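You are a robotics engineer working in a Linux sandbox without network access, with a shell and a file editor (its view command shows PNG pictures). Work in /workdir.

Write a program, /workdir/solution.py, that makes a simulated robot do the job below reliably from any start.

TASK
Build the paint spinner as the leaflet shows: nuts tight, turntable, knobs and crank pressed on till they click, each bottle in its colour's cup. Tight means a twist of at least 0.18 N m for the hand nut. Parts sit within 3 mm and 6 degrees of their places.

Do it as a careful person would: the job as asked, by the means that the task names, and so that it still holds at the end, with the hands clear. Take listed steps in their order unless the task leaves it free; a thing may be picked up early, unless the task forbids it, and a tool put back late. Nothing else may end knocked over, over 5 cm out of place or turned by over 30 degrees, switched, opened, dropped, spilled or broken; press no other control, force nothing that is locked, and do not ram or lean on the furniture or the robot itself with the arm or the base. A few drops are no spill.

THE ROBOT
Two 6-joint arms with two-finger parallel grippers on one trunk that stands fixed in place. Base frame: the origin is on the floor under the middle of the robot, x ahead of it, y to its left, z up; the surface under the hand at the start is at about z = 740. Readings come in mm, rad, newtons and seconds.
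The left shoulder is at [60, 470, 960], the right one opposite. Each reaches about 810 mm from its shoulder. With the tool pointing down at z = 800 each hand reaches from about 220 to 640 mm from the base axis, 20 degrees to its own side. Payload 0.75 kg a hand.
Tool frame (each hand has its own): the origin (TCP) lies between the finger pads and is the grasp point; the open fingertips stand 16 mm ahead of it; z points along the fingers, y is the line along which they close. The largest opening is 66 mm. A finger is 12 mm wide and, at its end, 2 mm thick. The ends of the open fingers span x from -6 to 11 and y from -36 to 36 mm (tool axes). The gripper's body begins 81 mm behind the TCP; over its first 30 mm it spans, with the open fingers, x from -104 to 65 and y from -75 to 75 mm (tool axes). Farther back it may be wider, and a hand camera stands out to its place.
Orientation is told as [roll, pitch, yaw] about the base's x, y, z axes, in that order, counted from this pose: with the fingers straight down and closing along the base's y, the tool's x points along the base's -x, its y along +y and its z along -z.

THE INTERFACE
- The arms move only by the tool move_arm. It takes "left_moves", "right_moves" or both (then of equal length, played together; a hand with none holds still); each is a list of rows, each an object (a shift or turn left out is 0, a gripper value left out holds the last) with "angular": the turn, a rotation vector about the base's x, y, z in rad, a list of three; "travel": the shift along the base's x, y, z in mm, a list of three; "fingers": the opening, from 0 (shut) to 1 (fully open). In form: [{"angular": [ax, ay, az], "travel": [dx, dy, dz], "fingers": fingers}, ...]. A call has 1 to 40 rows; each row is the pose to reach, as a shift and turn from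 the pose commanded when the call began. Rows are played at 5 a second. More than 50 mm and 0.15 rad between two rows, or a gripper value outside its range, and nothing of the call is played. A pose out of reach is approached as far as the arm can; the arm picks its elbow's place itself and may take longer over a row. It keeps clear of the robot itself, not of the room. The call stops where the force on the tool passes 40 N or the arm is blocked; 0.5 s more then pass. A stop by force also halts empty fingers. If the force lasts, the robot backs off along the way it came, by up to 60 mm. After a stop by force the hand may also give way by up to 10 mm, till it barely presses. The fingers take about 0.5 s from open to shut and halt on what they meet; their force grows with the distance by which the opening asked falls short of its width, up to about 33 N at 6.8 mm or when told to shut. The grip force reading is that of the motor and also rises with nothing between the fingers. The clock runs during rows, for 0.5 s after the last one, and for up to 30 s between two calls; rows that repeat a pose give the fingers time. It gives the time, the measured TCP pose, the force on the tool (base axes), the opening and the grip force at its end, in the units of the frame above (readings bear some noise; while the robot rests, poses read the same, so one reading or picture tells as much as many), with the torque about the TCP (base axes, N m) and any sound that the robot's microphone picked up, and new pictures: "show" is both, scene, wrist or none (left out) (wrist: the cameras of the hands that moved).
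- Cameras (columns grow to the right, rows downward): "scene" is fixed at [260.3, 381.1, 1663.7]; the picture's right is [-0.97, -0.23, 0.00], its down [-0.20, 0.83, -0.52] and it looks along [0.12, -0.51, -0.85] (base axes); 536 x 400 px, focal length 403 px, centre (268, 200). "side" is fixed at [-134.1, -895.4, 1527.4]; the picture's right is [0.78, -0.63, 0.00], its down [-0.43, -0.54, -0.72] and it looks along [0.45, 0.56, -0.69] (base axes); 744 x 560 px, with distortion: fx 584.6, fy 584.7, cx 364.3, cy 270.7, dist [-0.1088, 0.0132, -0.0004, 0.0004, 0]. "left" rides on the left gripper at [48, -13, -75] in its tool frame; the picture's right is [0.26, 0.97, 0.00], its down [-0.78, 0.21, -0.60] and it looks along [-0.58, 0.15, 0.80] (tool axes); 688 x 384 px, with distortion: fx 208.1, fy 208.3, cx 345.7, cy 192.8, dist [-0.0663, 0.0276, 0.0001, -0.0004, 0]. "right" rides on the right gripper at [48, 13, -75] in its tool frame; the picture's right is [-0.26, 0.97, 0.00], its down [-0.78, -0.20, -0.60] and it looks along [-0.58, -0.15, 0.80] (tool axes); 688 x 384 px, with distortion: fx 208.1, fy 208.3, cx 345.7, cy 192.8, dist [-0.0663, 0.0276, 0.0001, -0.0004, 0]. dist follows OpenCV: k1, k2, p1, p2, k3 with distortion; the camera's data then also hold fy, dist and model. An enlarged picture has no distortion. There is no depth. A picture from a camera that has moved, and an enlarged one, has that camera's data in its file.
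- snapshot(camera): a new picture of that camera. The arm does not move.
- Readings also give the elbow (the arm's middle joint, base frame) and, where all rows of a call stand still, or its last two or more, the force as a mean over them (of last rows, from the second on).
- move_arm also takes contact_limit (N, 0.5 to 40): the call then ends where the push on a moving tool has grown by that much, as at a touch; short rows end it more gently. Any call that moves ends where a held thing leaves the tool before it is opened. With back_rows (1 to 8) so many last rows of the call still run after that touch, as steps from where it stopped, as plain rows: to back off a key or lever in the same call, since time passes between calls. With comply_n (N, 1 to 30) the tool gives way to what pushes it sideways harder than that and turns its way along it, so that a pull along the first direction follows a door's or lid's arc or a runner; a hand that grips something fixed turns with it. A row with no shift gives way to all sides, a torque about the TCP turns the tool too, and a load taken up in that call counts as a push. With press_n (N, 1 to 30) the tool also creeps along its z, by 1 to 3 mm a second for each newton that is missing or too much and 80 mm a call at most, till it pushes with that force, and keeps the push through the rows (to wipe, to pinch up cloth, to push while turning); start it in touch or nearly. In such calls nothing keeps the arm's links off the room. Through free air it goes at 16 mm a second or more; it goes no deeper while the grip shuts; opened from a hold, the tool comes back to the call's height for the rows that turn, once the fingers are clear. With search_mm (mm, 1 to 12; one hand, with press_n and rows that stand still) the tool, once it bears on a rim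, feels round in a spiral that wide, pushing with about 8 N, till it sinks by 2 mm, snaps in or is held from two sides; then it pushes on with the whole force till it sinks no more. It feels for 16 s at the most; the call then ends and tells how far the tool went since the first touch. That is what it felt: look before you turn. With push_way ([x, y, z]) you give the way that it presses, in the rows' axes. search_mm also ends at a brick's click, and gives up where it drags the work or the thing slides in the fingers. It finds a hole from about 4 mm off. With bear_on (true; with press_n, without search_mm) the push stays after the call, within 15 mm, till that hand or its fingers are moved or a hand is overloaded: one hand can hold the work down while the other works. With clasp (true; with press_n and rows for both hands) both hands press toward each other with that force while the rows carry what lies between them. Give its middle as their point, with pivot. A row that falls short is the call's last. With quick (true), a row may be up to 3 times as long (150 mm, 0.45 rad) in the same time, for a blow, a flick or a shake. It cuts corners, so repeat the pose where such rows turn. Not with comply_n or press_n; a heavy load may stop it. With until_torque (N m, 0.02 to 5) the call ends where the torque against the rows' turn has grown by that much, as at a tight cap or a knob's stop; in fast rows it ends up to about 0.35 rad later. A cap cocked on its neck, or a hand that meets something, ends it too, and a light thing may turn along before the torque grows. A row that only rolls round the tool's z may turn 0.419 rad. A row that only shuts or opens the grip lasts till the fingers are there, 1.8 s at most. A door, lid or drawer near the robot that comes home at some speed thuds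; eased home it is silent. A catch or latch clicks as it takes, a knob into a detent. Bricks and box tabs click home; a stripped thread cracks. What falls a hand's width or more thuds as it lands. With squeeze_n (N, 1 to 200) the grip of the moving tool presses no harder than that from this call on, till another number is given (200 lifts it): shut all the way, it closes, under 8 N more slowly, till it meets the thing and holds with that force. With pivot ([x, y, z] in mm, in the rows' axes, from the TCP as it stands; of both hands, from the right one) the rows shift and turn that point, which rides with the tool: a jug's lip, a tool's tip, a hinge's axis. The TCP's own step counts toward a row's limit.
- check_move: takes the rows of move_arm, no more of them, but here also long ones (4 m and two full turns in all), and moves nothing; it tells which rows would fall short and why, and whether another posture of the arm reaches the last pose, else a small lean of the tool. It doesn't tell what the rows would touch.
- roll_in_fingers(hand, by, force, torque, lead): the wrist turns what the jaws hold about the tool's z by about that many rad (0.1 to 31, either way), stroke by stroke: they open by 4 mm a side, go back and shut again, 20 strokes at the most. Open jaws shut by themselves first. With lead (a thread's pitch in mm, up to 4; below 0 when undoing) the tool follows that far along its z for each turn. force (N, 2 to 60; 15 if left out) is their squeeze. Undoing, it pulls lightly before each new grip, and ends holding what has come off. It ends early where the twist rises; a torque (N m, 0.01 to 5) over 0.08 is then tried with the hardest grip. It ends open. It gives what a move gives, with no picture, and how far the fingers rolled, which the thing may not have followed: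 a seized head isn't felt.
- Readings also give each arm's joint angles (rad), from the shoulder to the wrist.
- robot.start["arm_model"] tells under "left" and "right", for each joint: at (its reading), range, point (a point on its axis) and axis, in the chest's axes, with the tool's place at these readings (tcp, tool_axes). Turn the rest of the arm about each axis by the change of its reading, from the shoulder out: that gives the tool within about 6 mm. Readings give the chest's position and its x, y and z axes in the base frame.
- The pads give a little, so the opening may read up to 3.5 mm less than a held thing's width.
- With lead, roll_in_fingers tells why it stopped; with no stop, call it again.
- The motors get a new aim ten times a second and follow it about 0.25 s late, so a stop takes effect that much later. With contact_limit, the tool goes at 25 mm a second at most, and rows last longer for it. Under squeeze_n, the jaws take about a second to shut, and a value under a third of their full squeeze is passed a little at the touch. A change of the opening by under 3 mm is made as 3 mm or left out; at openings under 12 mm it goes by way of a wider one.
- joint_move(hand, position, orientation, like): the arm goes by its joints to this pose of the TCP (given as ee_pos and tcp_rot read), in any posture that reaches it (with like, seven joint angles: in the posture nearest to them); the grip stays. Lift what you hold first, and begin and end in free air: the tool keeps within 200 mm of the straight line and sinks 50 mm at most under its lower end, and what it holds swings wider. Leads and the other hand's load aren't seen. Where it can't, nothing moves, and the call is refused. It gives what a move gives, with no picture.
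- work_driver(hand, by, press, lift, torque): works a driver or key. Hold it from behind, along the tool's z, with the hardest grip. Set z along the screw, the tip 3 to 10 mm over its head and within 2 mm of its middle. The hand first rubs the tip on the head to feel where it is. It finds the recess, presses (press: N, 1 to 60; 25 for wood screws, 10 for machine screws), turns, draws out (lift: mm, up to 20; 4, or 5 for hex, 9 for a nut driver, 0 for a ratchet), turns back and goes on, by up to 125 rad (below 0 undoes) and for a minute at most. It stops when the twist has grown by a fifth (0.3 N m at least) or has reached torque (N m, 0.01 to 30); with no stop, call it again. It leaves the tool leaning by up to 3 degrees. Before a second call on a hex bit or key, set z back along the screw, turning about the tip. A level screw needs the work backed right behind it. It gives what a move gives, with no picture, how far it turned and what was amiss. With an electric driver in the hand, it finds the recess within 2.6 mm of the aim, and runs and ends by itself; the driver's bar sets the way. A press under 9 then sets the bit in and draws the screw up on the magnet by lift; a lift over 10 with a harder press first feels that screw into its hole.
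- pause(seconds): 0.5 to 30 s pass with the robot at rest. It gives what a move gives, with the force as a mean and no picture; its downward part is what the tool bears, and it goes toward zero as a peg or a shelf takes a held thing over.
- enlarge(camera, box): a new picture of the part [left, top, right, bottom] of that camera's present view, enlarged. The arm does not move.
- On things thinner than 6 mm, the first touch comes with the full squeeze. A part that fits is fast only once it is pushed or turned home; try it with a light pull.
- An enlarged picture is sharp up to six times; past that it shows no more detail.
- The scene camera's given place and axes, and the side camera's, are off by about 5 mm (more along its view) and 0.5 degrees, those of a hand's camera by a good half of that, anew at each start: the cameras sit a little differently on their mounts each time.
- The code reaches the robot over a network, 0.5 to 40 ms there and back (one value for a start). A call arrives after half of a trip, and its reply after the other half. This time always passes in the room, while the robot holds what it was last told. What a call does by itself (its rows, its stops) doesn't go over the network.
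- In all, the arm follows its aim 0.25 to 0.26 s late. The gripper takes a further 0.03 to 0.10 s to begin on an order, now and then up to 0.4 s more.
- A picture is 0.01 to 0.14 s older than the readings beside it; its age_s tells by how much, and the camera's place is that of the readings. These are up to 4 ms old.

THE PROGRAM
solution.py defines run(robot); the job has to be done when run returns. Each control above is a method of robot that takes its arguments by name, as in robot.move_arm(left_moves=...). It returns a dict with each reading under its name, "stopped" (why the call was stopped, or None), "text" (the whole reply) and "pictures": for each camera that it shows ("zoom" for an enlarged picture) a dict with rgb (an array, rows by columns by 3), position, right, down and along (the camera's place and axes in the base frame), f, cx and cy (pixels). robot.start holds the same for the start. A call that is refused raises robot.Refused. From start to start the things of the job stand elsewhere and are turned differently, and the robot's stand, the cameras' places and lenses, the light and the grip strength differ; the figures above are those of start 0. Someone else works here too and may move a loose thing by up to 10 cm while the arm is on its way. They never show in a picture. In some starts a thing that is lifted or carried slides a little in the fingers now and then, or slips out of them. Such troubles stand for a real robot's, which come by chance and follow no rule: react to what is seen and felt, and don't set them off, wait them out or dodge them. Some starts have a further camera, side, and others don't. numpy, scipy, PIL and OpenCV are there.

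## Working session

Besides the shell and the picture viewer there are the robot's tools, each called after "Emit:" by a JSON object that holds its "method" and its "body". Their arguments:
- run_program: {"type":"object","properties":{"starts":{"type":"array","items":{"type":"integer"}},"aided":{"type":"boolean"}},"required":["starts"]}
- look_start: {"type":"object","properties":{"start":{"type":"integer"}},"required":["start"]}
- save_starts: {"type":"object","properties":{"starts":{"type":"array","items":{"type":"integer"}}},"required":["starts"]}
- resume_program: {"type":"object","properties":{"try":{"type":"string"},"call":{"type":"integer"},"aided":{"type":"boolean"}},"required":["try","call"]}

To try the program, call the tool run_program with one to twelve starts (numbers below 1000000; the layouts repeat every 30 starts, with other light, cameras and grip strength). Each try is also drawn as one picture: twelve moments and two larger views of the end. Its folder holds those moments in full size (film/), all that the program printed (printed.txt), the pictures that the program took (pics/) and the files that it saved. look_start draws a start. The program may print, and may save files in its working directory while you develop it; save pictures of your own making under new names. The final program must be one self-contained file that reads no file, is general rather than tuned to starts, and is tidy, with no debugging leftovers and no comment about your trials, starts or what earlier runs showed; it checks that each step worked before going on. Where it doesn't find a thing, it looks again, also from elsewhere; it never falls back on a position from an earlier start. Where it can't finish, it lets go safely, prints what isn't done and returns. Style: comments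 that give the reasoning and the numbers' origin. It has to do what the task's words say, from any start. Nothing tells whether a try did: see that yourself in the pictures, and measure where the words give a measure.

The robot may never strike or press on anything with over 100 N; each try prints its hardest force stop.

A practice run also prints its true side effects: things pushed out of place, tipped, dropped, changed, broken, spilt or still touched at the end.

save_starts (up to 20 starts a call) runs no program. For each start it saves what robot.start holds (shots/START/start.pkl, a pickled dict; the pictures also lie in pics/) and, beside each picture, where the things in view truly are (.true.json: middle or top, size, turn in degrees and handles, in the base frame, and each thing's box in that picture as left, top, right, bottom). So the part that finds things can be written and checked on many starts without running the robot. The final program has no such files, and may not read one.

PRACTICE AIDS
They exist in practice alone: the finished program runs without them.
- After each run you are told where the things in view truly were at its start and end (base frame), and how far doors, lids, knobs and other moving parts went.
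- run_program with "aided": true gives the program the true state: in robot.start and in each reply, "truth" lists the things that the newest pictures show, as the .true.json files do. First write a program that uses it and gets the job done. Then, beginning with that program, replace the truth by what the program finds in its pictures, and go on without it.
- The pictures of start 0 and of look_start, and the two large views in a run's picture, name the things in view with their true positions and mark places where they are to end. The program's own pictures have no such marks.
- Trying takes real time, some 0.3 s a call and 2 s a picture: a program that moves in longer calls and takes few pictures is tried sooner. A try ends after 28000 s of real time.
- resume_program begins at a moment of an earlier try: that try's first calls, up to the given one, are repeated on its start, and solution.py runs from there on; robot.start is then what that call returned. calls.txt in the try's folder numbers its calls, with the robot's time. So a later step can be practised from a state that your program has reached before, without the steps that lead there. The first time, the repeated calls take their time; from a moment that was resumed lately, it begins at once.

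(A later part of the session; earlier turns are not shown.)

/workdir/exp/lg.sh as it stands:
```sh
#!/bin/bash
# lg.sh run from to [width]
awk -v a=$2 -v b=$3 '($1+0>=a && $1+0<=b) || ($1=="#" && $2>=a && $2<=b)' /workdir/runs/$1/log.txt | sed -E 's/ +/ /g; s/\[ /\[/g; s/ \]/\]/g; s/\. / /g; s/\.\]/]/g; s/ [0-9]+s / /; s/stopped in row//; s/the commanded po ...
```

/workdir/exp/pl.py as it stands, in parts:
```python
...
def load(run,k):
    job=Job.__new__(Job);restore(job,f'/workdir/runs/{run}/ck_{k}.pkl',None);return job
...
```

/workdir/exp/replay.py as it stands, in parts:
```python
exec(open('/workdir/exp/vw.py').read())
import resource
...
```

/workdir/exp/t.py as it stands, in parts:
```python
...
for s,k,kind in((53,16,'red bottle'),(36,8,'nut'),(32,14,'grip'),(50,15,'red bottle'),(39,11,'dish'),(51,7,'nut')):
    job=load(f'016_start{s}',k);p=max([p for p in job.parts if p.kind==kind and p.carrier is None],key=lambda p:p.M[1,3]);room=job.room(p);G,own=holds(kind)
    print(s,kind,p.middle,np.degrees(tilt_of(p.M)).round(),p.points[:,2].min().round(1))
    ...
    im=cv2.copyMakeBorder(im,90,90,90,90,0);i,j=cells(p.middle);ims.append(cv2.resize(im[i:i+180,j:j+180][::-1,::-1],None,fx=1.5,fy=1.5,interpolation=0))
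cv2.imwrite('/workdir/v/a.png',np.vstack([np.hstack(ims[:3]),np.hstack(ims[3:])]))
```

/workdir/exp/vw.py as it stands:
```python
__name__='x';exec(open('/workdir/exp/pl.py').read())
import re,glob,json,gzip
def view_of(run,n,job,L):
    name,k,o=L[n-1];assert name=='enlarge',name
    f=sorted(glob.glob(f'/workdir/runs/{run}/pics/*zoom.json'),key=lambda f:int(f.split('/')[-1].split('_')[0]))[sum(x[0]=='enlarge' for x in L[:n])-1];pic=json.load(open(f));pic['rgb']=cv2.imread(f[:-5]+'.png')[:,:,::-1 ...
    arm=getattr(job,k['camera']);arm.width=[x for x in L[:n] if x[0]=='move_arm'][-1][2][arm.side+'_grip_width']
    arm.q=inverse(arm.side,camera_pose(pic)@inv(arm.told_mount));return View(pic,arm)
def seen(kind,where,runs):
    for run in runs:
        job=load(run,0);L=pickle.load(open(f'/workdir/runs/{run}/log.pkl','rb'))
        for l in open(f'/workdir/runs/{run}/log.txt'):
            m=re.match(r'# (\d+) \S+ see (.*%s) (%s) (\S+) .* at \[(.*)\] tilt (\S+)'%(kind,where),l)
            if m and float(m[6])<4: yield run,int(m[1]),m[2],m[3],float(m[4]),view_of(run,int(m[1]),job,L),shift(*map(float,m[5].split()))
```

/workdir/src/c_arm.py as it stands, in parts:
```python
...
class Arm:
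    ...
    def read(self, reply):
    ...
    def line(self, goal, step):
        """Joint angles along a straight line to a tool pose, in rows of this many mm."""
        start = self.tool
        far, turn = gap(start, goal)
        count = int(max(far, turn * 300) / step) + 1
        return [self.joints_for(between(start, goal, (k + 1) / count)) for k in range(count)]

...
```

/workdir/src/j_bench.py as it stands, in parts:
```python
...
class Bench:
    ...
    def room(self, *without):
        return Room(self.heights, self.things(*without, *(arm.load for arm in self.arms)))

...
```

```bash
cd /workdir && cp -r src src_016 && cat > exp/t2.py <<'E'
exec(open('/workdir/exp/vw.py').read())
ims=[]
for s in (53,36,32,50,39,51):
    job=load(f'016_start{s}',0);h=job.room().heights
    im=cv2.applyColorMap(np.clip((h-735)*2,0,255).astype(np.uint8),cv2.COLORMAP_TURBO);im[h>=990]=255
    im=np.ascontiguousarray(im[::-1,::-1]);cv2.putText(im,str(s),(5,30),0,1,(0,0,0),2)
    for x in range(100,1000,100): cv2.line(im,(0,459-(x-40)//2),(12,459-(x-40)//2),(0,0,0),1)
    ims.append(im)
cv2.imwrite('/workdir/v/a.png',np.vstack([np.hstack(ims[i:i+2]) for i in (0,2,4)]))
E
python3 exp/t2.py; cat exp/replay.py; ls shots | tr '\n' ' '
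```

```text
exec(open('/workdir/exp/vw.py').read())
import resource
class Replay:
    Refused=ValueError
    def __init__(s,run):
        s.L=iter(pickle.load(open(f'/workdir/runs/{run}/log.pkl','rb')));s.start=pickle.load(open(f'/workdir/shots/{int(run.split("start")[1])}/start.pkl','rb'))
        s.P=iter(sorted(glob.glob(f'/workdir/runs/{run}/pics/*zoom.json'),key=lambda f:int(f.split('/')[-1].split('_')[0])))
    def move_arm(s,**k):
        n,_,o=next(s.L);assert n=='move_arm';return o
    def enlarge(s,**k):
        n,_,o=next(s.L);assert n=='enlarge';f=next(s.P);pic=json.load(open(f));pic['rgb']=cv2.imread(f[:-5]+'.png')[:,:,::-1];return dict(o,pictures={'zoom':pic})
run=sys.argv[1];job=Job(Replay(run));job.survey();old=load(run,0)
print(len(job.parts),max(min(np.linalg.norm(p.middle-o.middle) for o in old.parts if o.kind==p.kind) for p in job.parts),resource.getrusage(0).ru_maxrss/1024,time.process_time(),(job.heights>900).sum(),(old.heights>900).sum())
0 1 10 11 12 13 14 15 16 17 18 19 2 20 21 22 23 24 25 26 27 28 29 3 4 5 6 7 8 9 
```

View /workdir/v/a.png

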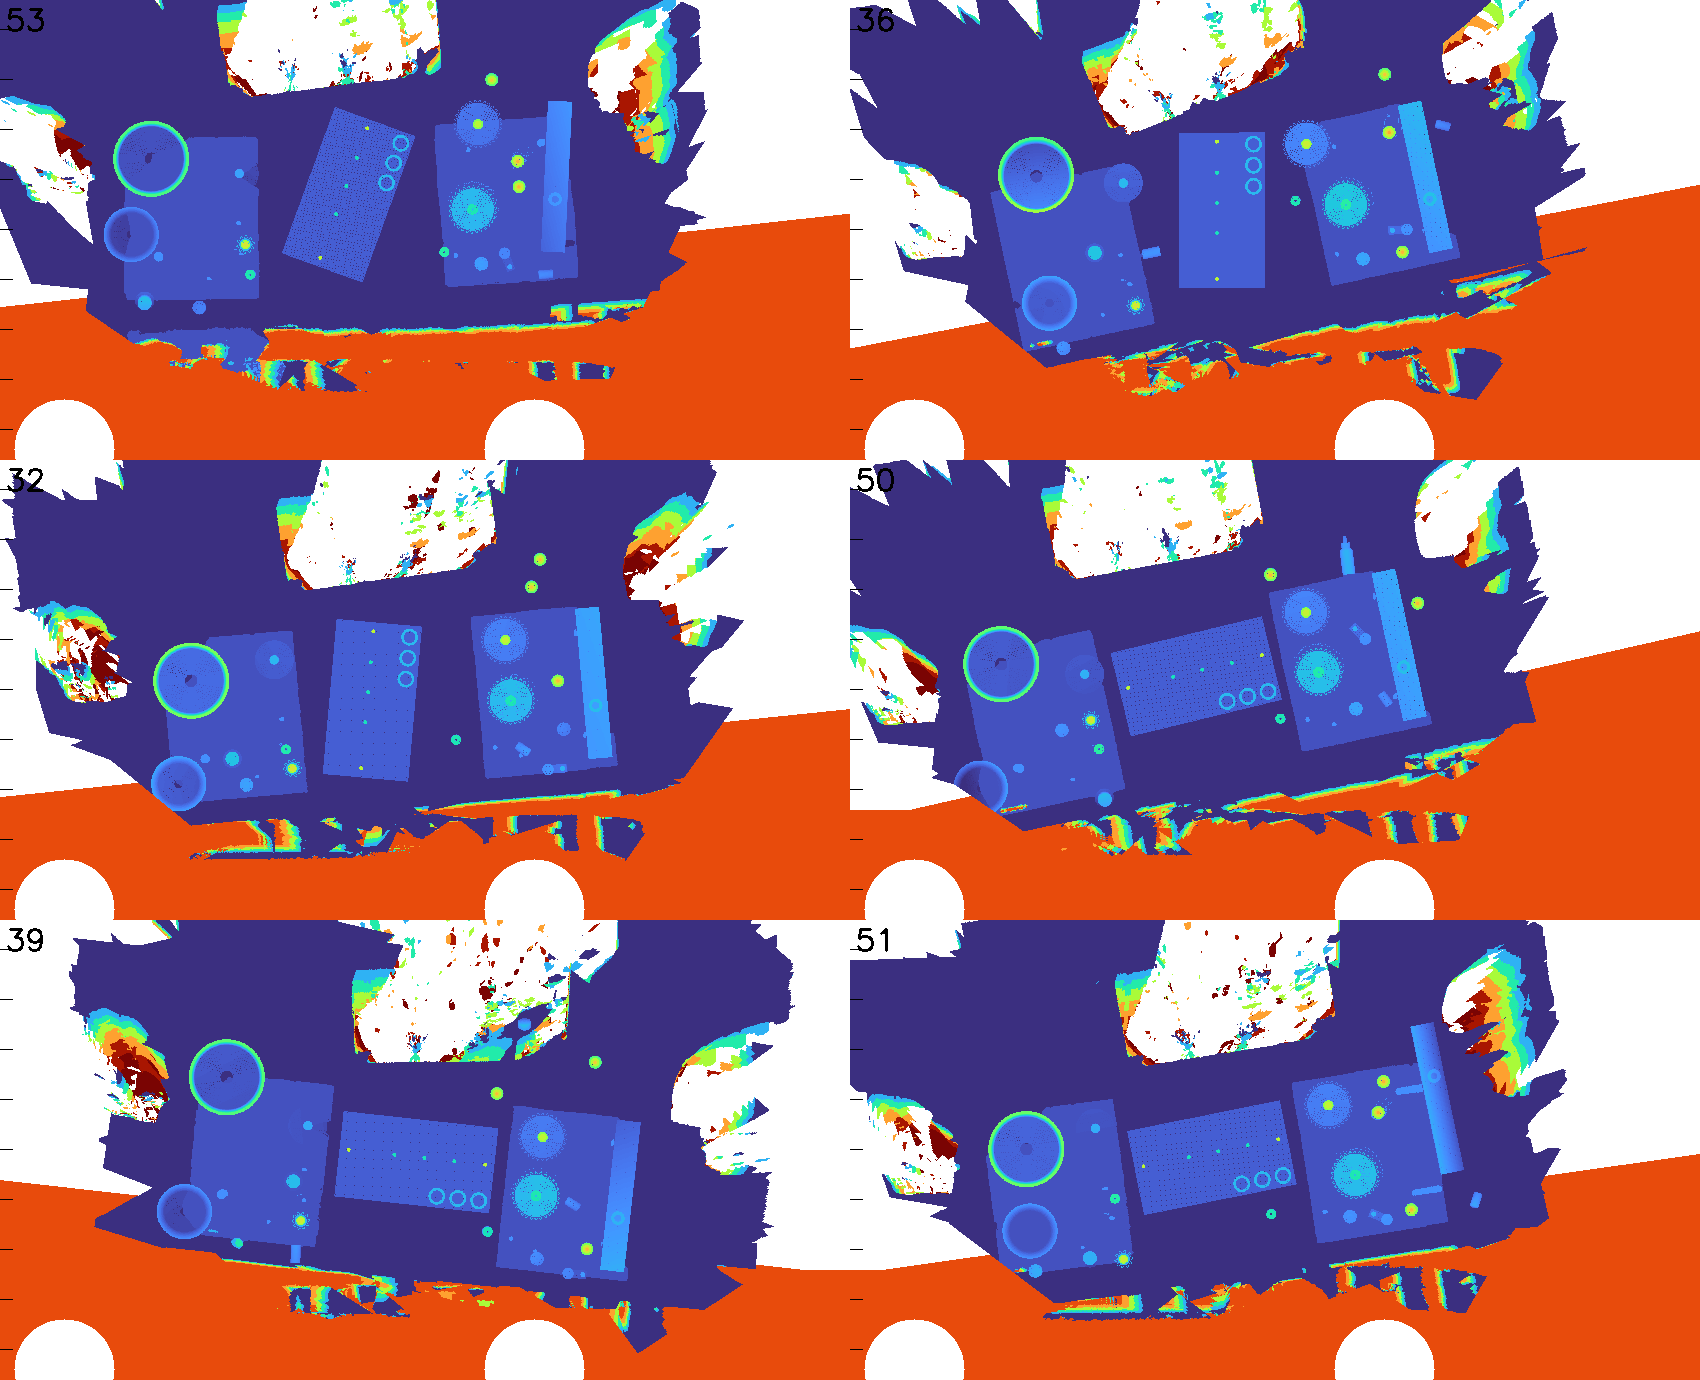

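```bash
cd /workdir && rm -f v/a.jpg; cat > exp/t3.py <<'E'
import cv2,json,numpy as np,glob
ims=[]
for s,c in((0,'scene'),(0,'side'),(6,'scene'),(21,'scene')):
    f=glob.glob(f'/workdir/shots/{s}/pics/*{c}.png')
    if not f: continue
    f=f[0];im=cv2.imread(f);j=json.load(open(f[:-4]+'.json'));k=800/im.shape[1];im=cv2.resize(im,(800,600))
    R=np.array([j['right'],j['down'],j['along']]);p=np.array(j['position'])
    for x,col in((150,(0,0,255)),(200,(0,255,0)),(260,(255,0,0))):
        for y in range(-700,700,25):
            v=R@(np.array([x,y,740])-p);cv2.circle(im,(int(k*(v[0]/v[2]*j['f']+j['cx'])),int(k*(v[1]/v[2]*j['f']+j['cy']))),1,col,-1)
    ims.append(im)
cv2.imwrite('/workdir/v/a.jpg',np.vstack([np.hstack(ims[:2]),np.hstack(ims[2:4])]))
E
python3 exp/t3.py
```

```text
(no output)
```

View /workdir/v/a.jpg

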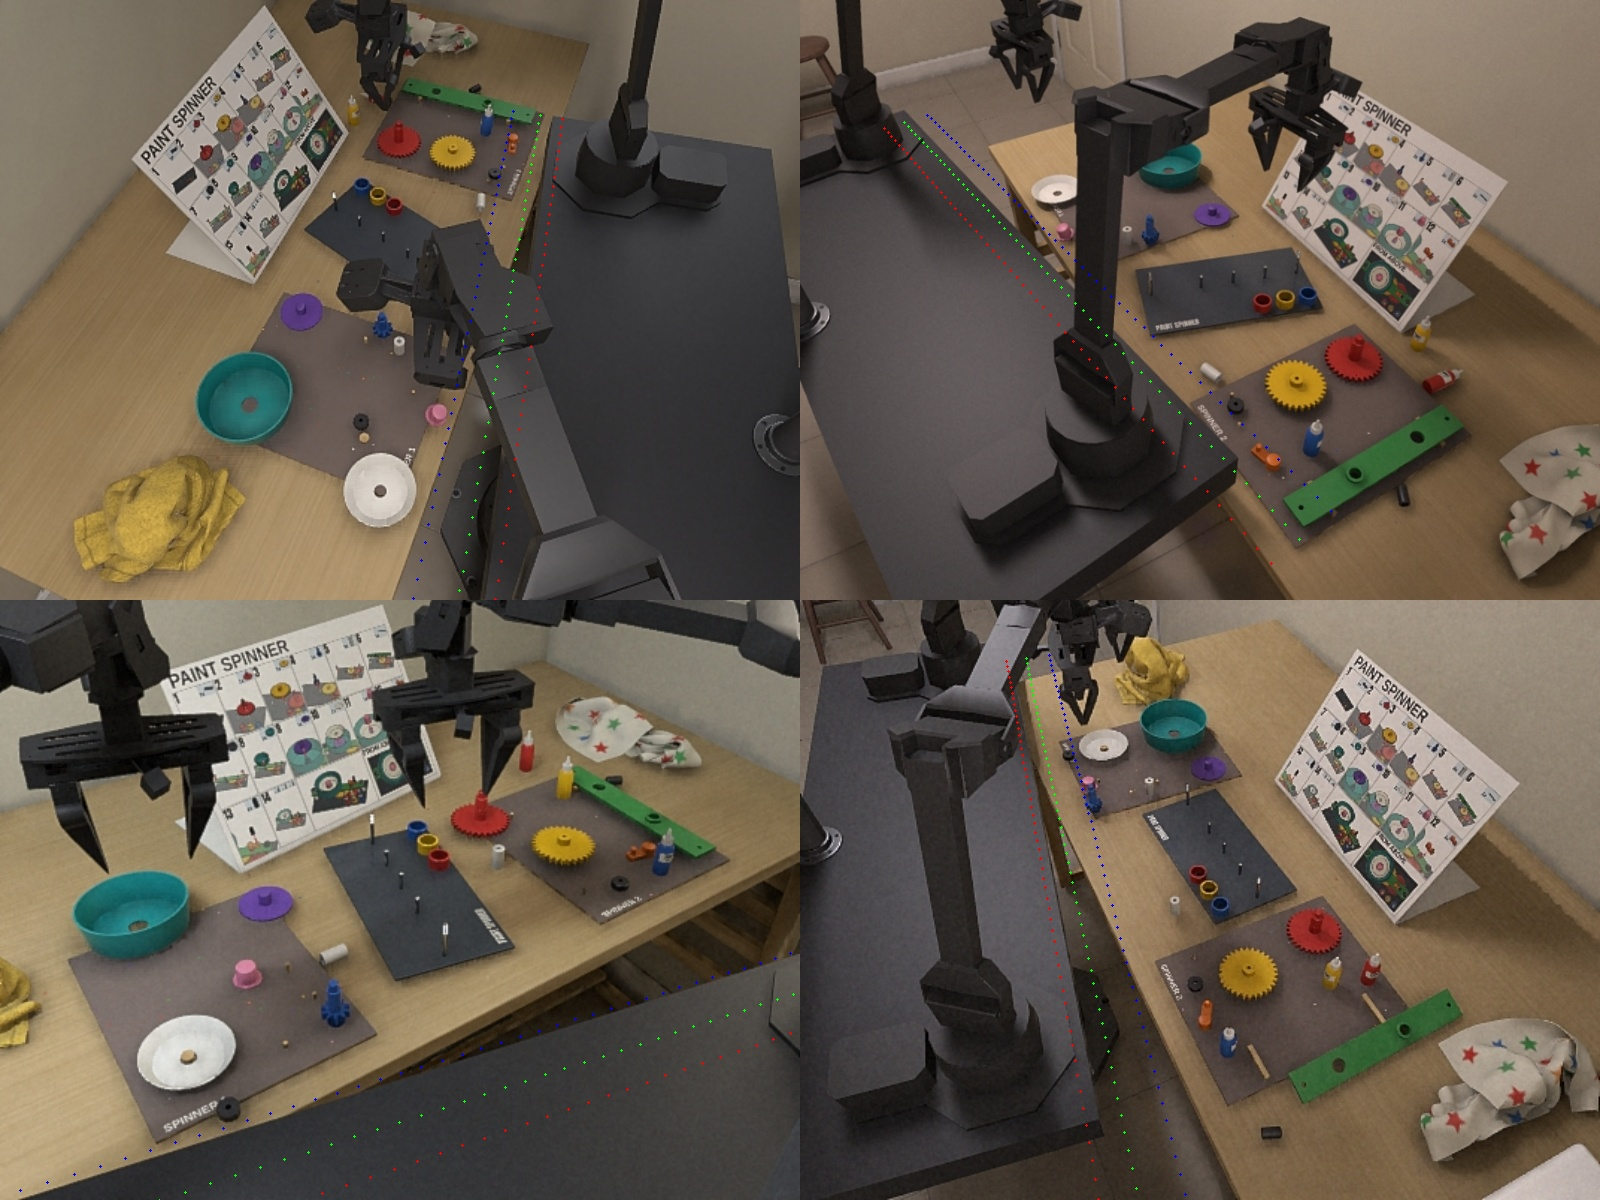

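```bash
cd /workdir && cat > exp/t3.py <<'E'
import cv2,json,numpy as np,glob
def ray(s,c,u,v):
    f=glob.glob(f'/workdir/shots/{s}/pics/*{c}.png')[0];im=cv2.imread(f);j=json.load(open(f[:-4]+'.json'));k=800/im.shape[1]
    R=np.array([j['right'],j['down'],j['along']]);return np.array(j['position']),R.T@np.array([(u/k-j['cx'])/j['f'],(v/k-j['cy'])/j['f'],1])
A=[];b=[]
for s,c,u,v in((0,'scene',552,118),(0,'scene',530,260),(0,'side',437,458),(0,'side',200,210),(6,'scene',400,482),(6,'scene',700,385),(21,'scene',300,520),(21,'scene',250,225)):
    p,d=ray(s,c,u,v);n=np.array([d[2],-d[0]]);n/=np.linalg.norm(n);A.append(n);b.append(n@p[[0,2]])
x=np.linalg.lstsq(np.array(A),np.array(b),rcond=None)[0];print(x,np.array(A)@x-b)
E
python3 exp/t3.py; python3 - <<'E'
import json,glob,numpy as np
# extents of parts and clutter over the layouts
for s in range(30):
    T={}
    for f in glob.glob(f'/workdir/shots/{s}/pics/*.true.json')+glob.glob(f'/workdir/shots/{s}/*.true.json'):
        j=json.load(open(f));j=j if isinstance(j,list) else j.get('things',j)
        for t in j: T[t['name']]=t
    if s==0: print(list(T));print(T[list(T)[0]])
    break
E
```

```text
[180.43790528 832.2898621 ] [ 1.90467419  2.19817971 -5.00637044 -1.45871838  0.42850213  4.34943133
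 -5.22747691  3.21813749]
['spinner base', 'crank gear', 'double gear', 'spindle gear', 'spacer', 'gear bridge', 'splash guard', 'paper dish', 'squeeze bottle', 'hand nut', 'crank', 'crank grip']
{'name': 'spinner base', 'centre': [434.0, -289.0, 771.0], 'size': [310.0, 170.0, 63.0], 'yaw': -26.0, 'tilt': 0, 'foot_top_z': [740.0, 803.0], 'box': [-1, -66, 200, 152]}
```

```bash
cd /workdir && cat src/c_parts.py | sed -n 1,149p; cat exp/ed.py exp/pl.py
```

```text
# ---------------------------------------------------------------------------------------------
# The kit. Sizes (mm) and colours were measured in the hand cameras' pictures. A part's frame has
# its origin in the middle of its foot and z along its axis.
# ---------------------------------------------------------------------------------------------

TABLE, MAT, PLATE = 740.0, 746.0, 749.0     # heights of the table, the parts' mats and the base's top
WOOD = np.array([160, 135, 98], np.float32)     # the table's colour, by which the cameras are balanced
HUES = {        # hue and its half width in degrees, least saturation
    "red": (358, 12, 0.34), "orange": (24, 7, 0.56), "yellow": (49, 8, 0.52), "green": (125, 22, 0.3),
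    "teal": (175, 14, 0.3), "blue": (215, 15, 0.36), "purple": (268, 16, 0.26), "pink": (340, 11, 0.22),
}


def ramp(x, zero, one):
    return np.clip((x - zero) / (one - zero), 0, 1)


def colour_match(name, h, s, v):
    band = lambda middle, half: ramp(abs(wrap(h - middle, 360)), half + 6, half - 2)
    if name in HUES:
        middle, half, least = HUES[name]
        return band(middle, half) * ramp(s, least - 0.06, least + 0.06) * ramp(v, 0.05, 0.1)
    blueness = s * np.cos(np.radians(h - 218))
    if name == "plate":
        return ramp(v, 0.68, 0.6) * ramp(v, 0.15, 0.2) * ramp(blueness, -0.06, 0) * ramp(s, 0.35, 0.25)
    if name == "white":
        return ramp(s, 0.32, 0.26) * ramp(v + 0.12 * band(45, 22), 0.5, 0.58)
    if name == "black":
        return np.maximum(ramp(v, 0.48, 0.38) * ramp(s, 0.15, 0.1), ramp(v, 0.19, 0.14) * ramp(s, 0.4, 0.3))
    if name == "wood":
        return band(36, 5) * ramp(s, 0.22, 0.28) * ramp(s, 0.58, 0.52) * ramp(v, 0.15, 0.22)
    if name == "mat":
        return band(12, 16) * ramp(s, 0.09, 0.13) * ramp(s, 0.32, 0.26) * ramp(v, 0.12, 0.18) * ramp(v, 0.62, 0.55)
    return 0 * h


PIN_Y = 10.1                                    # the pins and posts stand in a row along the base's x
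CRANK_X, DOUBLE_X, SPINDLE_X, POST_X = 75.3, 15.1, -45.1, 137.5
PIN_TOP, POST_TOP, CUP_TOP = 28.2, 54.5, 17.5
THROW = 29.4                                    # from the crank's hub to its pin
CUPS = {"red": (48.2, -63), "yellow": (90.3, -63), "blue": (132.4, -63)}
WHEEL = [(41.6, 3.1), (45, 2.1), (47.3, 0.82)]      # the flanks of the 30-tooth wheels
PINION = [(11.6, 2.16), (15, 2.29), (17.5, 0.84)]   # and of the 10-tooth pinions


def rod(r, z0, z1, bevel):
    return [(r, z0), (r, z1 - bevel), (r - bevel, z1), (0, z1)]


def fittings(shape):
    """Adds what stands on the base's plate."""
    for x in (CRANK_X, DOUBLE_X, SPINDLE_X):
        shape.lathe(rod(3, 0, PIN_TOP, 1.6), "steel", (x, PIN_Y), skip=(0, 1))
    for x in (-POST_X, POST_X):
        shape.lathe(rod(3, 0, POST_TOP, 1.3), "steel", (x, PIN_Y), skip=(0, 1))
    for colour, place in CUPS.items():
        shape.lathe([(15.8, 0), (15.8, CUP_TOP), (12.6, CUP_TOP), (12.6, 0)], colour, place, skip=(3,))
    return shape


def bridge_shape():
    shape = Shape().block((-150, -23.1, 0), (150, 23.1, 5.8), "green")
    shape.lathe([(12.55, 5.8), (12.55, 12), (8.1, 12), (8.1, 7)], "green", (SPINDLE_X, 0), skip=(3,))
    for x, r in ((CRANK_X, 10.15), (-POST_X, 3.1), (POST_X, 3.1)):
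        shape.lathe([(r + 1, 5.82), (r, 5.82), (r, 5.5)], "green", (x, 0), skip=(0, 2))
    return shape


def nut_shape():
    shape = Shape().teeth(12, [(12, 3.08), (12.8, 0.3)], 4.4, 14.2, "black")
    shape.lathe([(12.3, 4.4), (12.3, 13.9)], "black", skip=(0, 1)).lathe([(0, 0), (8, 0), (8, 4.4)], "black", skip=(1, 2))
    return shape.lathe([(5, 14.9), (3.25, 14.9), (3.25, 12)], "black", skip=(0, 2))


def bottle_shape(colour):
    return (Shape().lathe([(0, 0), (11, 0), (11.9, 1), (11.9, 46), (7.6, 51.7)], colour, skip=(4,))
            .lathe([(7.6, 51.7), (7.6, 61), (4, 61), (1.9, 75), (0, 75)], "white"))


BASE, FITTINGS = fittings(Shape().sheet(154.7, 84.8, "plate")), fittings(Shape())
SHAPES = {
    "base": BASE,
    "crank gear": Shape().teeth(30, WHEEL, 2.2, 10, "red")
    .lathe([(9.3, 10), (9.3, 50.6), (8.7, 51.2)] + rod(6, 51.2, 60, 0.8), "red"),
    "double gear": Shape().teeth(30, WHEEL, 13.5, 21.2, "yellow")
    .lathe([(9.85, 21.2), (9.85, 32.7), (3.2, 32.7), (3.2, 21.2)], "yellow", skip=(3,))
    .lathe([(0, 0), (11.5, 0), (11.5, 13.5)], "yellow", skip=(1, 2)),
    "spindle": Shape().teeth(10, PINION, 11.9, 21.8, "blue").lathe([(0, 0), (10.4, 0), (10.4, 11.9)], "blue", skip=(2,))
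    .lathe([(7.95, 21.8), (7.95, 52.9), (7.35, 53.5)] + rod(5.4, 53.5, 63.8, 0.8), "blue"),
    "spacer": Shape().lathe([(3.4, 0), (8.6, 0), (9, 0.5), (9, 33.3), (8.6, 33.8), (3.4, 33.8), (3.4, 0)], "white", skip=(2, 3)),
    "bridge": bridge_shape(),
    "nut": nut_shape(),
    "guard": Shape().lathe([(13.6, 0), (67.6, 0), (75.1, 44), (71.9, 44), (65.2, 3), (13.6, 3), (13.6, 0)], "teal"),
    "turntable": Shape().lathe([(0, 0), (38, 0), (38, 3), (8.75, 3), (8, 20.7), (0, 20.7)], "purple"),
    "dish": Shape().lathe([(9.5, 0.3), (40.9, 0), (54.3, 14), (40.7, 0.6), (9.5, 0.3)], "white", skip=(1,)),
    "knob": Shape().lathe([(0, 0), (18.05, 0), (18.05, 2), (13, 2), (13, 20.6), (12.05, 22.55), (0, 22.55)], "pink"),
    "crank": Shape().lathe([(0, 0)] + rod(10.55, 0, 16.6, 1), "orange").block((8, -7.55, 0), (35.9, 7.55, 8.3), "orange")
    .lathe(rod(4, 8.3, 21, 0.6), "orange", (THROW, 0)),
    "grip": Shape().lathe([(4.6, 8), (4.6, 0), (6.9, 0), (7.85, 1), (7.85, 25.4), (6.8, 27.4), (0, 27.4)], "black", skip=(0,)),
    **{colour + " bottle": bottle_shape(colour) for colour in CUPS},
}


# The ways in which each part can rest, as turns from upright about its y (or x) in degrees: the
# faces of its convex hull that have its centre of mass above them.
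RESTS = {
    "crank gear": [0], "double gear": [0], "spindle": [0, 105], "spacer": [0, 90], "bridge": [0, (18, 0), (-18, 0)],
    "nut": [0, 35], "guard": [0], "turntable": [0], "dish": [0], "knob": [0, 104], "crank": [0, (90, 0), (-90, 0)],
    "grip": [0, 90], **{colour + " bottle": [0, 90] for colour in CUPS},
}
NOT_ROUND = ("bridge", "crank")
KIT = list(RESTS) + ["spacer", "nut"]


def resting(kind, rest, yaw, place):
    """The pose of a part that rests so, with its middle over the place."""
    shape = SHAPES[kind]
    about_x, about_y = np.radians(rest if isinstance(rest, tuple) else (0, rest))
    R = rz(yaw) @ ry(about_y) @ rx(about_x)
    return pose(R, place - np.r_[(R @ shape.middle)[:2], (shape.points @ R[2]).min()])


# A finger's sections, from its silhouettes in the other hand's camera: z, least and greatest x,
# and how far it reaches outward from its pad. Then the rest of the hand, as boxes.
TIP = 16.0
SPLAY = 0.1         # the inner faces part by so much a side for each mm from the tip
FINGER = np.array([(TIP, -6, 8, 2.5), (6, -7, 11, 6.5), (-14, -14, 15, 15.5), (-34, -22, 20, 23.5),
                   (-49, -28, 28, 26), (-70, -21, 21, 27)])
HAND_BOXES = [((-35, -78, -97), (25, 78, -71)), ((40, -24, -90), (65, 24, -69)), ((-42, -28, -132), (20, 28, -71)),
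              ((-118, -28, -125), (-85, 28, -93)), ((-85, -28, -130), (-42, 28, -103)), ((-42, -42, -230), (42, 42, -143))]


def finger_points(opening, heights):
    """Points round both fingers at these values of the tool's z."""
    low, high, thick = (np.interp(-np.asarray(heights), -FINGER[:, 0], FINGER[:, k]) for k in (1, 2, 3))
    inner = SPLAY * (TIP - np.asarray(heights))
    ring = [np.c_[low + (high - low) * along, opening / 2 + inner + (thick - inner) * out, heights]
            for along in (0, 0.33, 0.67, 1) for out in (0, 0.5, 1) if along in (0, 1) or out != 0.5]
    return np.concatenate(ring), np.concatenate(ring) * (1, -1, 1)


def finger_shape(opening):
    shape = Shape()
    for (z1, *_), (z0, low, high, thick) in zip(FINGER[:-1], FINGER[1:]):
        inner, outer = opening / 2 + SPLAY * (TIP - z1), opening / 2 + thick
        shape.block((low, inner, z0), (high, outer, z1), "black").block((low, -outer, z0), (high, -inner, z1), "black")
    return shape
def sub(fn, a, b):
    s=open('/workdir/src/'+fn).read(); assert s.count(a)==1,(fn,a,s.count(a)); open('/workdir/src/'+fn,'w').write(s.replace(a,b))
def between(fn, a, z, b):
    s=open('/workdir/src/'+fn).read(); i=s.index(a); j=s.index(z,i) if z else len(s); open('/workdir/src/'+fn,'w').write(s[:i]+b+s[j:])
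import sys,os,pickle
os.chdir('/tmp');src=open('/workdir/solution.py').read();exec(src)
def load(run,k):
    job=Job.__new__(Job);restore(job,f'/workdir/runs/{run}/ck_{k}.pkl',None);return job
def why(arm,room,poses,opening):
    flat=poses.reshape(-1,4,4);q=arm.joints_for(flat);a=within_range(q);b=within_range(arm.joints_for(raised(flat,LIFT)))
    c=room.clearance(flat[a],hand_points(opening)) if a.any() else np.array([-99])
    print(arm.side,len(flat),'range',a.sum(),'lift',(a&b).sum(),'clear max',c.max(),'n clear',(c>=0).sum())
    return q,a,c
if __name__=='__main__':
    s=pickle.load(open('/workdir/shots/0/start.pkl','rb'))['arm_model']['right']
    print([j['range'] for j in (s['joints'] if 'joints' in s else [])] or s.keys())
    for run,k,kind in(('015_start11',8,'guard'),('015_start7',11,'dish')):
        job=load(run,k);p=[p for p in job.parts if p.kind==kind][0];room=job.room(p);G,own=holds(kind)
        print(run,p.M[:3,3],np.degrees(tilt_of(p.M)),job.base.M[:3,3])
        step=[s for s in STEPS if s.kind==kind][0];seats=seats_for(step,job.fitted[step.host].M,job.base.M)
        for arm in job.arms:
            why(arm,room,alike(kind,p.M)[None]@G[:,None],opening_for(kind))
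            print(' seat',end=' ');why(arm,room,seats[0][None]@G[:,None],opening_for(kind))
        h=room.heights;im=cv2.applyColorMap(np.clip((h-738)*2,0,255).astype(np.uint8),cv2.COLORMAP_TURBO);cv2.circle(im,[int(k) for k in cells(p.M[:3,3])[::-1]],int(p.shape.size/4),(255,255,255),1)
        cv2.imwrite(f'/tmp/{kind}.png',im[::-1,::-1][40:400,100:750])
    cv2.imwrite('/workdir/v/a.jpg',np.vstack([cv2.imread('/tmp/guard.png'),cv2.imread('/tmp/dish.png')]))
```

```bash
cd /workdir && grep -n "CHECKPOINT 1[234]" runs/016_start41/log.txt runs/016_start53/log.txt runs/016_start36/log.txt; exp/lg.sh 016_start41 1035 1110 230
```

```text
runs/016_start41/log.txt:1092:# 1035 1819s CHECKPOINT 12
runs/016_start41/log.txt:1225:# 1194 2022s CHECKPOINT 13
runs/016_start41/log.txt:1238:# 1194 2022s CHECKPOINT 14
runs/016_start53/log.txt:2068:# 1828 2764s CHECKPOINT 12
runs/016_start53/log.txt:2231:# 2016 3022s CHECKPOINT 13
runs/016_start53/log.txt:2244:# 2016 3022s CHECKPOINT 14
runs/016_start36/log.txt:952:# 880 1499s CHECKPOINT 12
runs/016_start36/log.txt:1025:# 946 1595s CHECKPOINT 13
# 1035 seen on seat 0.98 [-0.91 -0.8 0.39] [-0.03 -0 -0] [0.98]
# 1035 CHECKPOINT 12
1036 r travel<look_from_above r1 [-0.6 -0.3 13.9] p[431.1 -351.6 863.6] F[-1 -0 -2] M[0.07 -0.1 -0.02] w37.8 g0 
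1037 r swing_to<travel r15 [-259.9 -303 -11.7] p[173.1 -640 867.3] F[3 -4 -0] M[0.09 0.07 0.02] w65.8 g0 
1038 r travel<look_from_above r1 [-1.3 2 -17.4] p[172 -639.6 854.6] F[1 -0 1] M[0.12 0.04 0] w65.8 g0 
# 1039 see crank inspect 0.74 d [2.28 0.6 0.49] [-1.31 1.28 -1.44] at [173.01 -635.75 740.55] tilt 1.04
# 1039 plan crank 1.89 right 0.05 10.00 [2.88 -1.66 26.1] None
1040 r swing_to<travel r7 [5.4 -0.2 1.4] p[175.3 -636.7 853.8] F[-2 3 -1] M[-0.07 -0.11 -0.01] w32.8 g0 
1041 r travel<grasp r3 [-3.1 3.2 -51] p[175.5 -637.5 806.9] F[1 -1 2] M[0.13 0.08 0] w32.8 g0 
# 1042 see crank grasp 0.85 d [-0 -0.03 -0.71] [0.62 -0.36 0.19] at [172.97 -634.59 745.36] tilt 0.04
1043 r approach<grasp r1 [-0 0.6 -3.5] p[175.4 -637.5 803.1] F[1 -1 3] M[0.09 0.11 0.05] w32.8 g0 
1044 r approach<grasp r5 [-0.4 0.2 -9.7] p[175.4 -637.1 792.8] F[1 -1 2] M[0.09 0.06 -0.04] w32.8 g0 
1045 r grasp<take r7 [0.1 0.1 -21.4] p[175.5 -637 771.2] F[1 -1 2] M[0.13 0.08 0] w32.8 g0 
1046 r fingers<grasp r1 [0 0 0] p[175.2 -636.9 770.9] F[1 -1 3] M[-0.06 -0.03 0.04] w19.6 g32 
1047 r take<fetch r5 [5.7 -7.9 15.2] p[174.2 -636.3 778.5] F[-0 1 -4] M[-0.08 -0.06 -0.03] w19.6 g33 
1048 r take<fetch r3 [0.1 1 22.4] p[174.9 -636.8 800.9] F[-0 0 -4] M[-0.11 -0.07 0.04] w19.6 g33 
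# 1049 see crank check_load 0.93 d [-0.26 0.27 0.35] [-0.39 -0.48 -0.07] at [172.83 -634.89 775.21] tilt 0.06
1050 r travel<bring_over r3 [-1.2 1.4 57.7] p[174.5 -635.7 856.5] F[-1 0 -4] M[-0.11 -0.06 0.03] w19.6 g33 
1051 r swing_to<travel r31 [112.7 365 -3.3] p[294.1 -288.6 858.9] F[-2 -2 0] M[-0.01 0 0] w19.6 g33 
1052 r travel<bring_over r1 [-3 -5 -15.2] p[295.2 -288.2 848] F[0 0 2] M[-0.12 0.08 -0.01] w19.6 g33 
# 1054 see base see_host 0.93 d [-0.32 0.03 0.1] [0.77 0.87 -0]
# 1054 see crank gear see_rider 0.90 d [0.02 0.02 0.16] [0.2 -0.05 -0.07] at [316.46 -320.18 748.92] tilt 0.24
# 1055 see crank check_load 0.88 d [-0.06 0.19 -0.12] [-0.11 0.26 -1.04] at [297.84 -290.04 820.93] tilt 0.10
1056 r travel<bring_over r1 [5 4.9 14.8] p[294.3 -290 848.5] F[-0 0 -2] M[0.08 -0.07 0.03] w19.6 g33 
1057 r swing_to<travel r4 [18 -32.1 -1.1] p[315.2 -318.2 851.2] F[3 3 -1] M[-0.06 0.08 -0.05] w19.6 g33 
# 1058 see crank check_load 0.88 d [-0.34 0.01 -0.11] [0.05 -0.16 0.13] at [318.12 -320.12 824.49] tilt 0.84
1059 r approach<bring_over r6 [-2.5 -2 -21.2] p[315.6 -318.2 840.1] F[1 1 2] M[-0.12 0.11 0] w19.6 g33 
1060 r approach<bring_over r1 [3.2 5.4 20.5] p[311.7 -318.9 847.2] F[0 -2 -4] M[0.05 -0.06 0.03] w19.6 g33 
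1061 r approach<bring_over r5 [-3.2 -5.1 -20.9] p[315.1 -317.1 839.2] F[1 1 2] M[-0.11 0.13 -0.04] w19.6 g33 
1062 r approach<bring_over r1 [4.4 3.2 21.4] p[313 -320.3 847.5] F[0 -0 -2] M[0.08 -0.09 0.01] w19.6 g33 
1063 r approach<bring_over r5 [-4.9 -2.9 -21.1] p[315.1 -318.4 839.5] F[1 0 2] M[-0.08 0.11 -0.03] w19.6 g33 
# 1063 over [1.33 0.08 13.35] [-0.07 -0.06 -0.52]
1064 r sink<work_in r5 [-1.3 -0.2 -7] p[314.4 -317.9 833.6] F[0 1 4] M[-0.1 0.13 -0.05] w19.6 g33 
1065 r sink<work_in r5 [-0.7 -0.5 -7] p[315.4 -318.2 832.4] F[-6 -2 31] M[-0.4 0.39 -0.06] w19.6 g33 
# 1065 sunk 6.27 [1.68 0.28]
1066 r feel_round<work_in r3 [0 0 0] p[313.2 -318.2 823.5] F[-1 0 11] M[-0.24 0.18 -0.03] w19.6 g33 {'press_n': 8, 'search_mm': 3}  3 (right hand): it sank and bears again, or is held from two sides; the commanded pose is now t th
# 1066 searched -2.63
1067 r push<press r3 [-0.5 -0.4 -0.6] p[313 -318.1 823.5] F[-1 -0 10] M[-0.21 0.05 -0.05] w19.6 g33 
1068 r push<press r3 [-3.1 -2.3 -3.6] p[313 -318.1 823.5] F[-1 -0 9] M[-0.13 0.1 -0.01] w19.6 g34 
1069 r push<press r3 [-3.7 -2.7 -4.1] p[312.9 -318 823.5] F[2 1 10] M[0 0 0.04] w19.6 g33 
1070 r push<press r3 [-3.6 -2.7 -4] p[312.8 -318.1 823.4] F[4 4 21] M[-0.12 0.02 -0.05] w19.6 g32 
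1071 r push<press r3 [-0.7 2.6 -2.5] p[312.8 -318 823.4] F[2 -0 23] M[-0.36 0.16 -0.08] w19.6 g33 
1072 r push<press r3 [-3.7 -2.8 -3.9] p[312.8 -318.1 823.4] F[2 0 40] M[-0.05 0 -0.01] w19.6 g33  3 (right hand): the force on the tool passed its limit at 44 N (the readings are from after the 
# 1072 mishap  3 (right hand): the force on the tool passed its limit at 44 N (the readings are from after the stop); 
1073 r back_off<recover r6 [3.1 2.4 27.6] p[308.3 -322.6 831.4] F[4 -0 -23] M[0.1 -0.07 0.09] w19.5 g33 
# 1074 see crank check_load 0.74 d [1.98 2.03 2.11] [-0.38 0.45 -0.28] at [310.48 -324.2 804.53] tilt 2.13
1075 r travel<look_from_above r13 [-8.1 -8 244.7] p[311.5 -319.8 935.1] F[0 1 1] M[-0.08 0.09 -0.01] w0.0 g26  6 (right hand): the held thing left the tool;  
# 1075 mishap  6 (right hand): the held thing left the tool; 
1076 r travel<look_from_above r7 [-3 -2.5 147.5] p[311.6 -320.5 1073.7] F[1 -0 -3] M[0.07 -0.09 0] w0.0 g26 
1077 r swing_to<travel r18 [-8.4 -60 -4.9] p[301.8 -378.8 1076.2] F[4 2 1] M[-0.05 0.12 0.03] w65.8 g0 
# 1078 see base find_base_again 0.84 d [0.17 -0.05 1.14] [-31.12 0.01 -0.79]
1079 r swing_to<travel r5 [-23.8 33 1.7] p[279 -346.8 1078.3] F[3 1 3] M[-0.1 0.1 0.02] w65.8 g0 
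1080 r travel<look_from_above r12 [2.2 2.4 -232.7] p[279.5 -345.5 852.3] F[-0 1 3] M[-0.03 0.1 0.06] w65.8 g0 
# 1081 see crank inspect 0.00 d [0 0 0] [0 0 0] at [314.62 -320.42 746] tilt 2.50
1082 r travel<look_from_above r10 [-0.4 -0.7 192.2] p[278.7 -345.2 1030.1] F[1 0 -2] M[0.06 -0.07 0.01] w65.8 g0 
1083 r swing_to<travel r6 [3.8 14.8 -5.6] p[280.5 -332.5 1033.2] F[-2 -2 -2] M[0.04 -0.11 -0.04] w65.8 g0 
1085 r swing_to<travel r6 [-88.5 -17.9 0.5] p[196.5 -344.1 1035.4] F[3 2 2] M[0.1 -0.09 0.01] w65.8 g0 
1087 r swing_to<travel r7 [-18.9 -78.4 0.4] p[175.2 -422 1036.9] F[2 1 1] M[0.06 -0.12 0] w65.8 g0 
1088 r travel<look_from_above r1 [1.4 0.6 -2.8] p[174.5 -422.5 1035.2] F[2 0 3] M[-0.04 0.14 0] w65.8 g0 
1090 r swing_to<travel r6 [96.1 15.8 1.8] p[266.3 -409.1 1031.4] F[-3 -0 -1] M[-0.03 0.1 0] w65.8 g0 
1091 r travel<look_from_above r1 [-0.5 -0.2 6.1] p[268.3 -409.1 1033.4] F[0 0 -1] M[-0.05 0.13 0] w65.8 g0 
1093 r swing_to<survey_views r13 [26.4 -343.9 -21] p[289.8 -747.8 1016.8] F[-3 3 -1] M[-0.06 -0.09 0.01] w65.8 g0 
1095 r swing_to<survey_views r8 [161.9 6.5 1.9] p[449.4 -749.5 1017.2] F[-5 4 -2] M[0 -0.01 -0.03] w65.8 g0 
1097 r swing_to<survey_views r6 [109.9 29 2.4] p[558.4 -723.3 1018.5] F[-6 3 -3] M[0.03 0.16 -0.02] w65.8 g0 
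1099 r swing_to<survey_views r6 [35.2 100.1 -0.1] p[598.4 -626.5 1018.2] F[-3 1 -1] M[0.01 -0.02 -0.01] w65.8 g0 
1101 r swing_to<survey_views r8 [-152.9 -8.3 7.1] p[450.7 -628.9 1018.2] F[7 -2 2] M[-0.01 -0.01 -0.01] w65.8 g0 
1103 r swing_to<survey_views r8 [-159.1 -4.4 -7.8] p[290.4 -629.5 1019.5] F[3 -2 1] M[0.01 0.04 0.03] w65.8 g0 
1105 r swing_to<survey_views r7 [-2.6 121.3 -2] p[290 -508.9 1019.7] F[3 -0 1] M[-0.06 -0.11 -0.01] w65.8 g0 
1107 r swing_to<survey_views r8 [166 4 -1.1] p[449.1 -509.3 1017.9] F[-4 -1 -1] M[0 0.1 0.01] w65.8 g0 
1109 r swing_to<survey_views r9 [158.8 4.7 3.4] p[609.4 -509 1017.5] F[-8 0 -2] M[-0.01 0.15 0.01] w65.8 g0 
```

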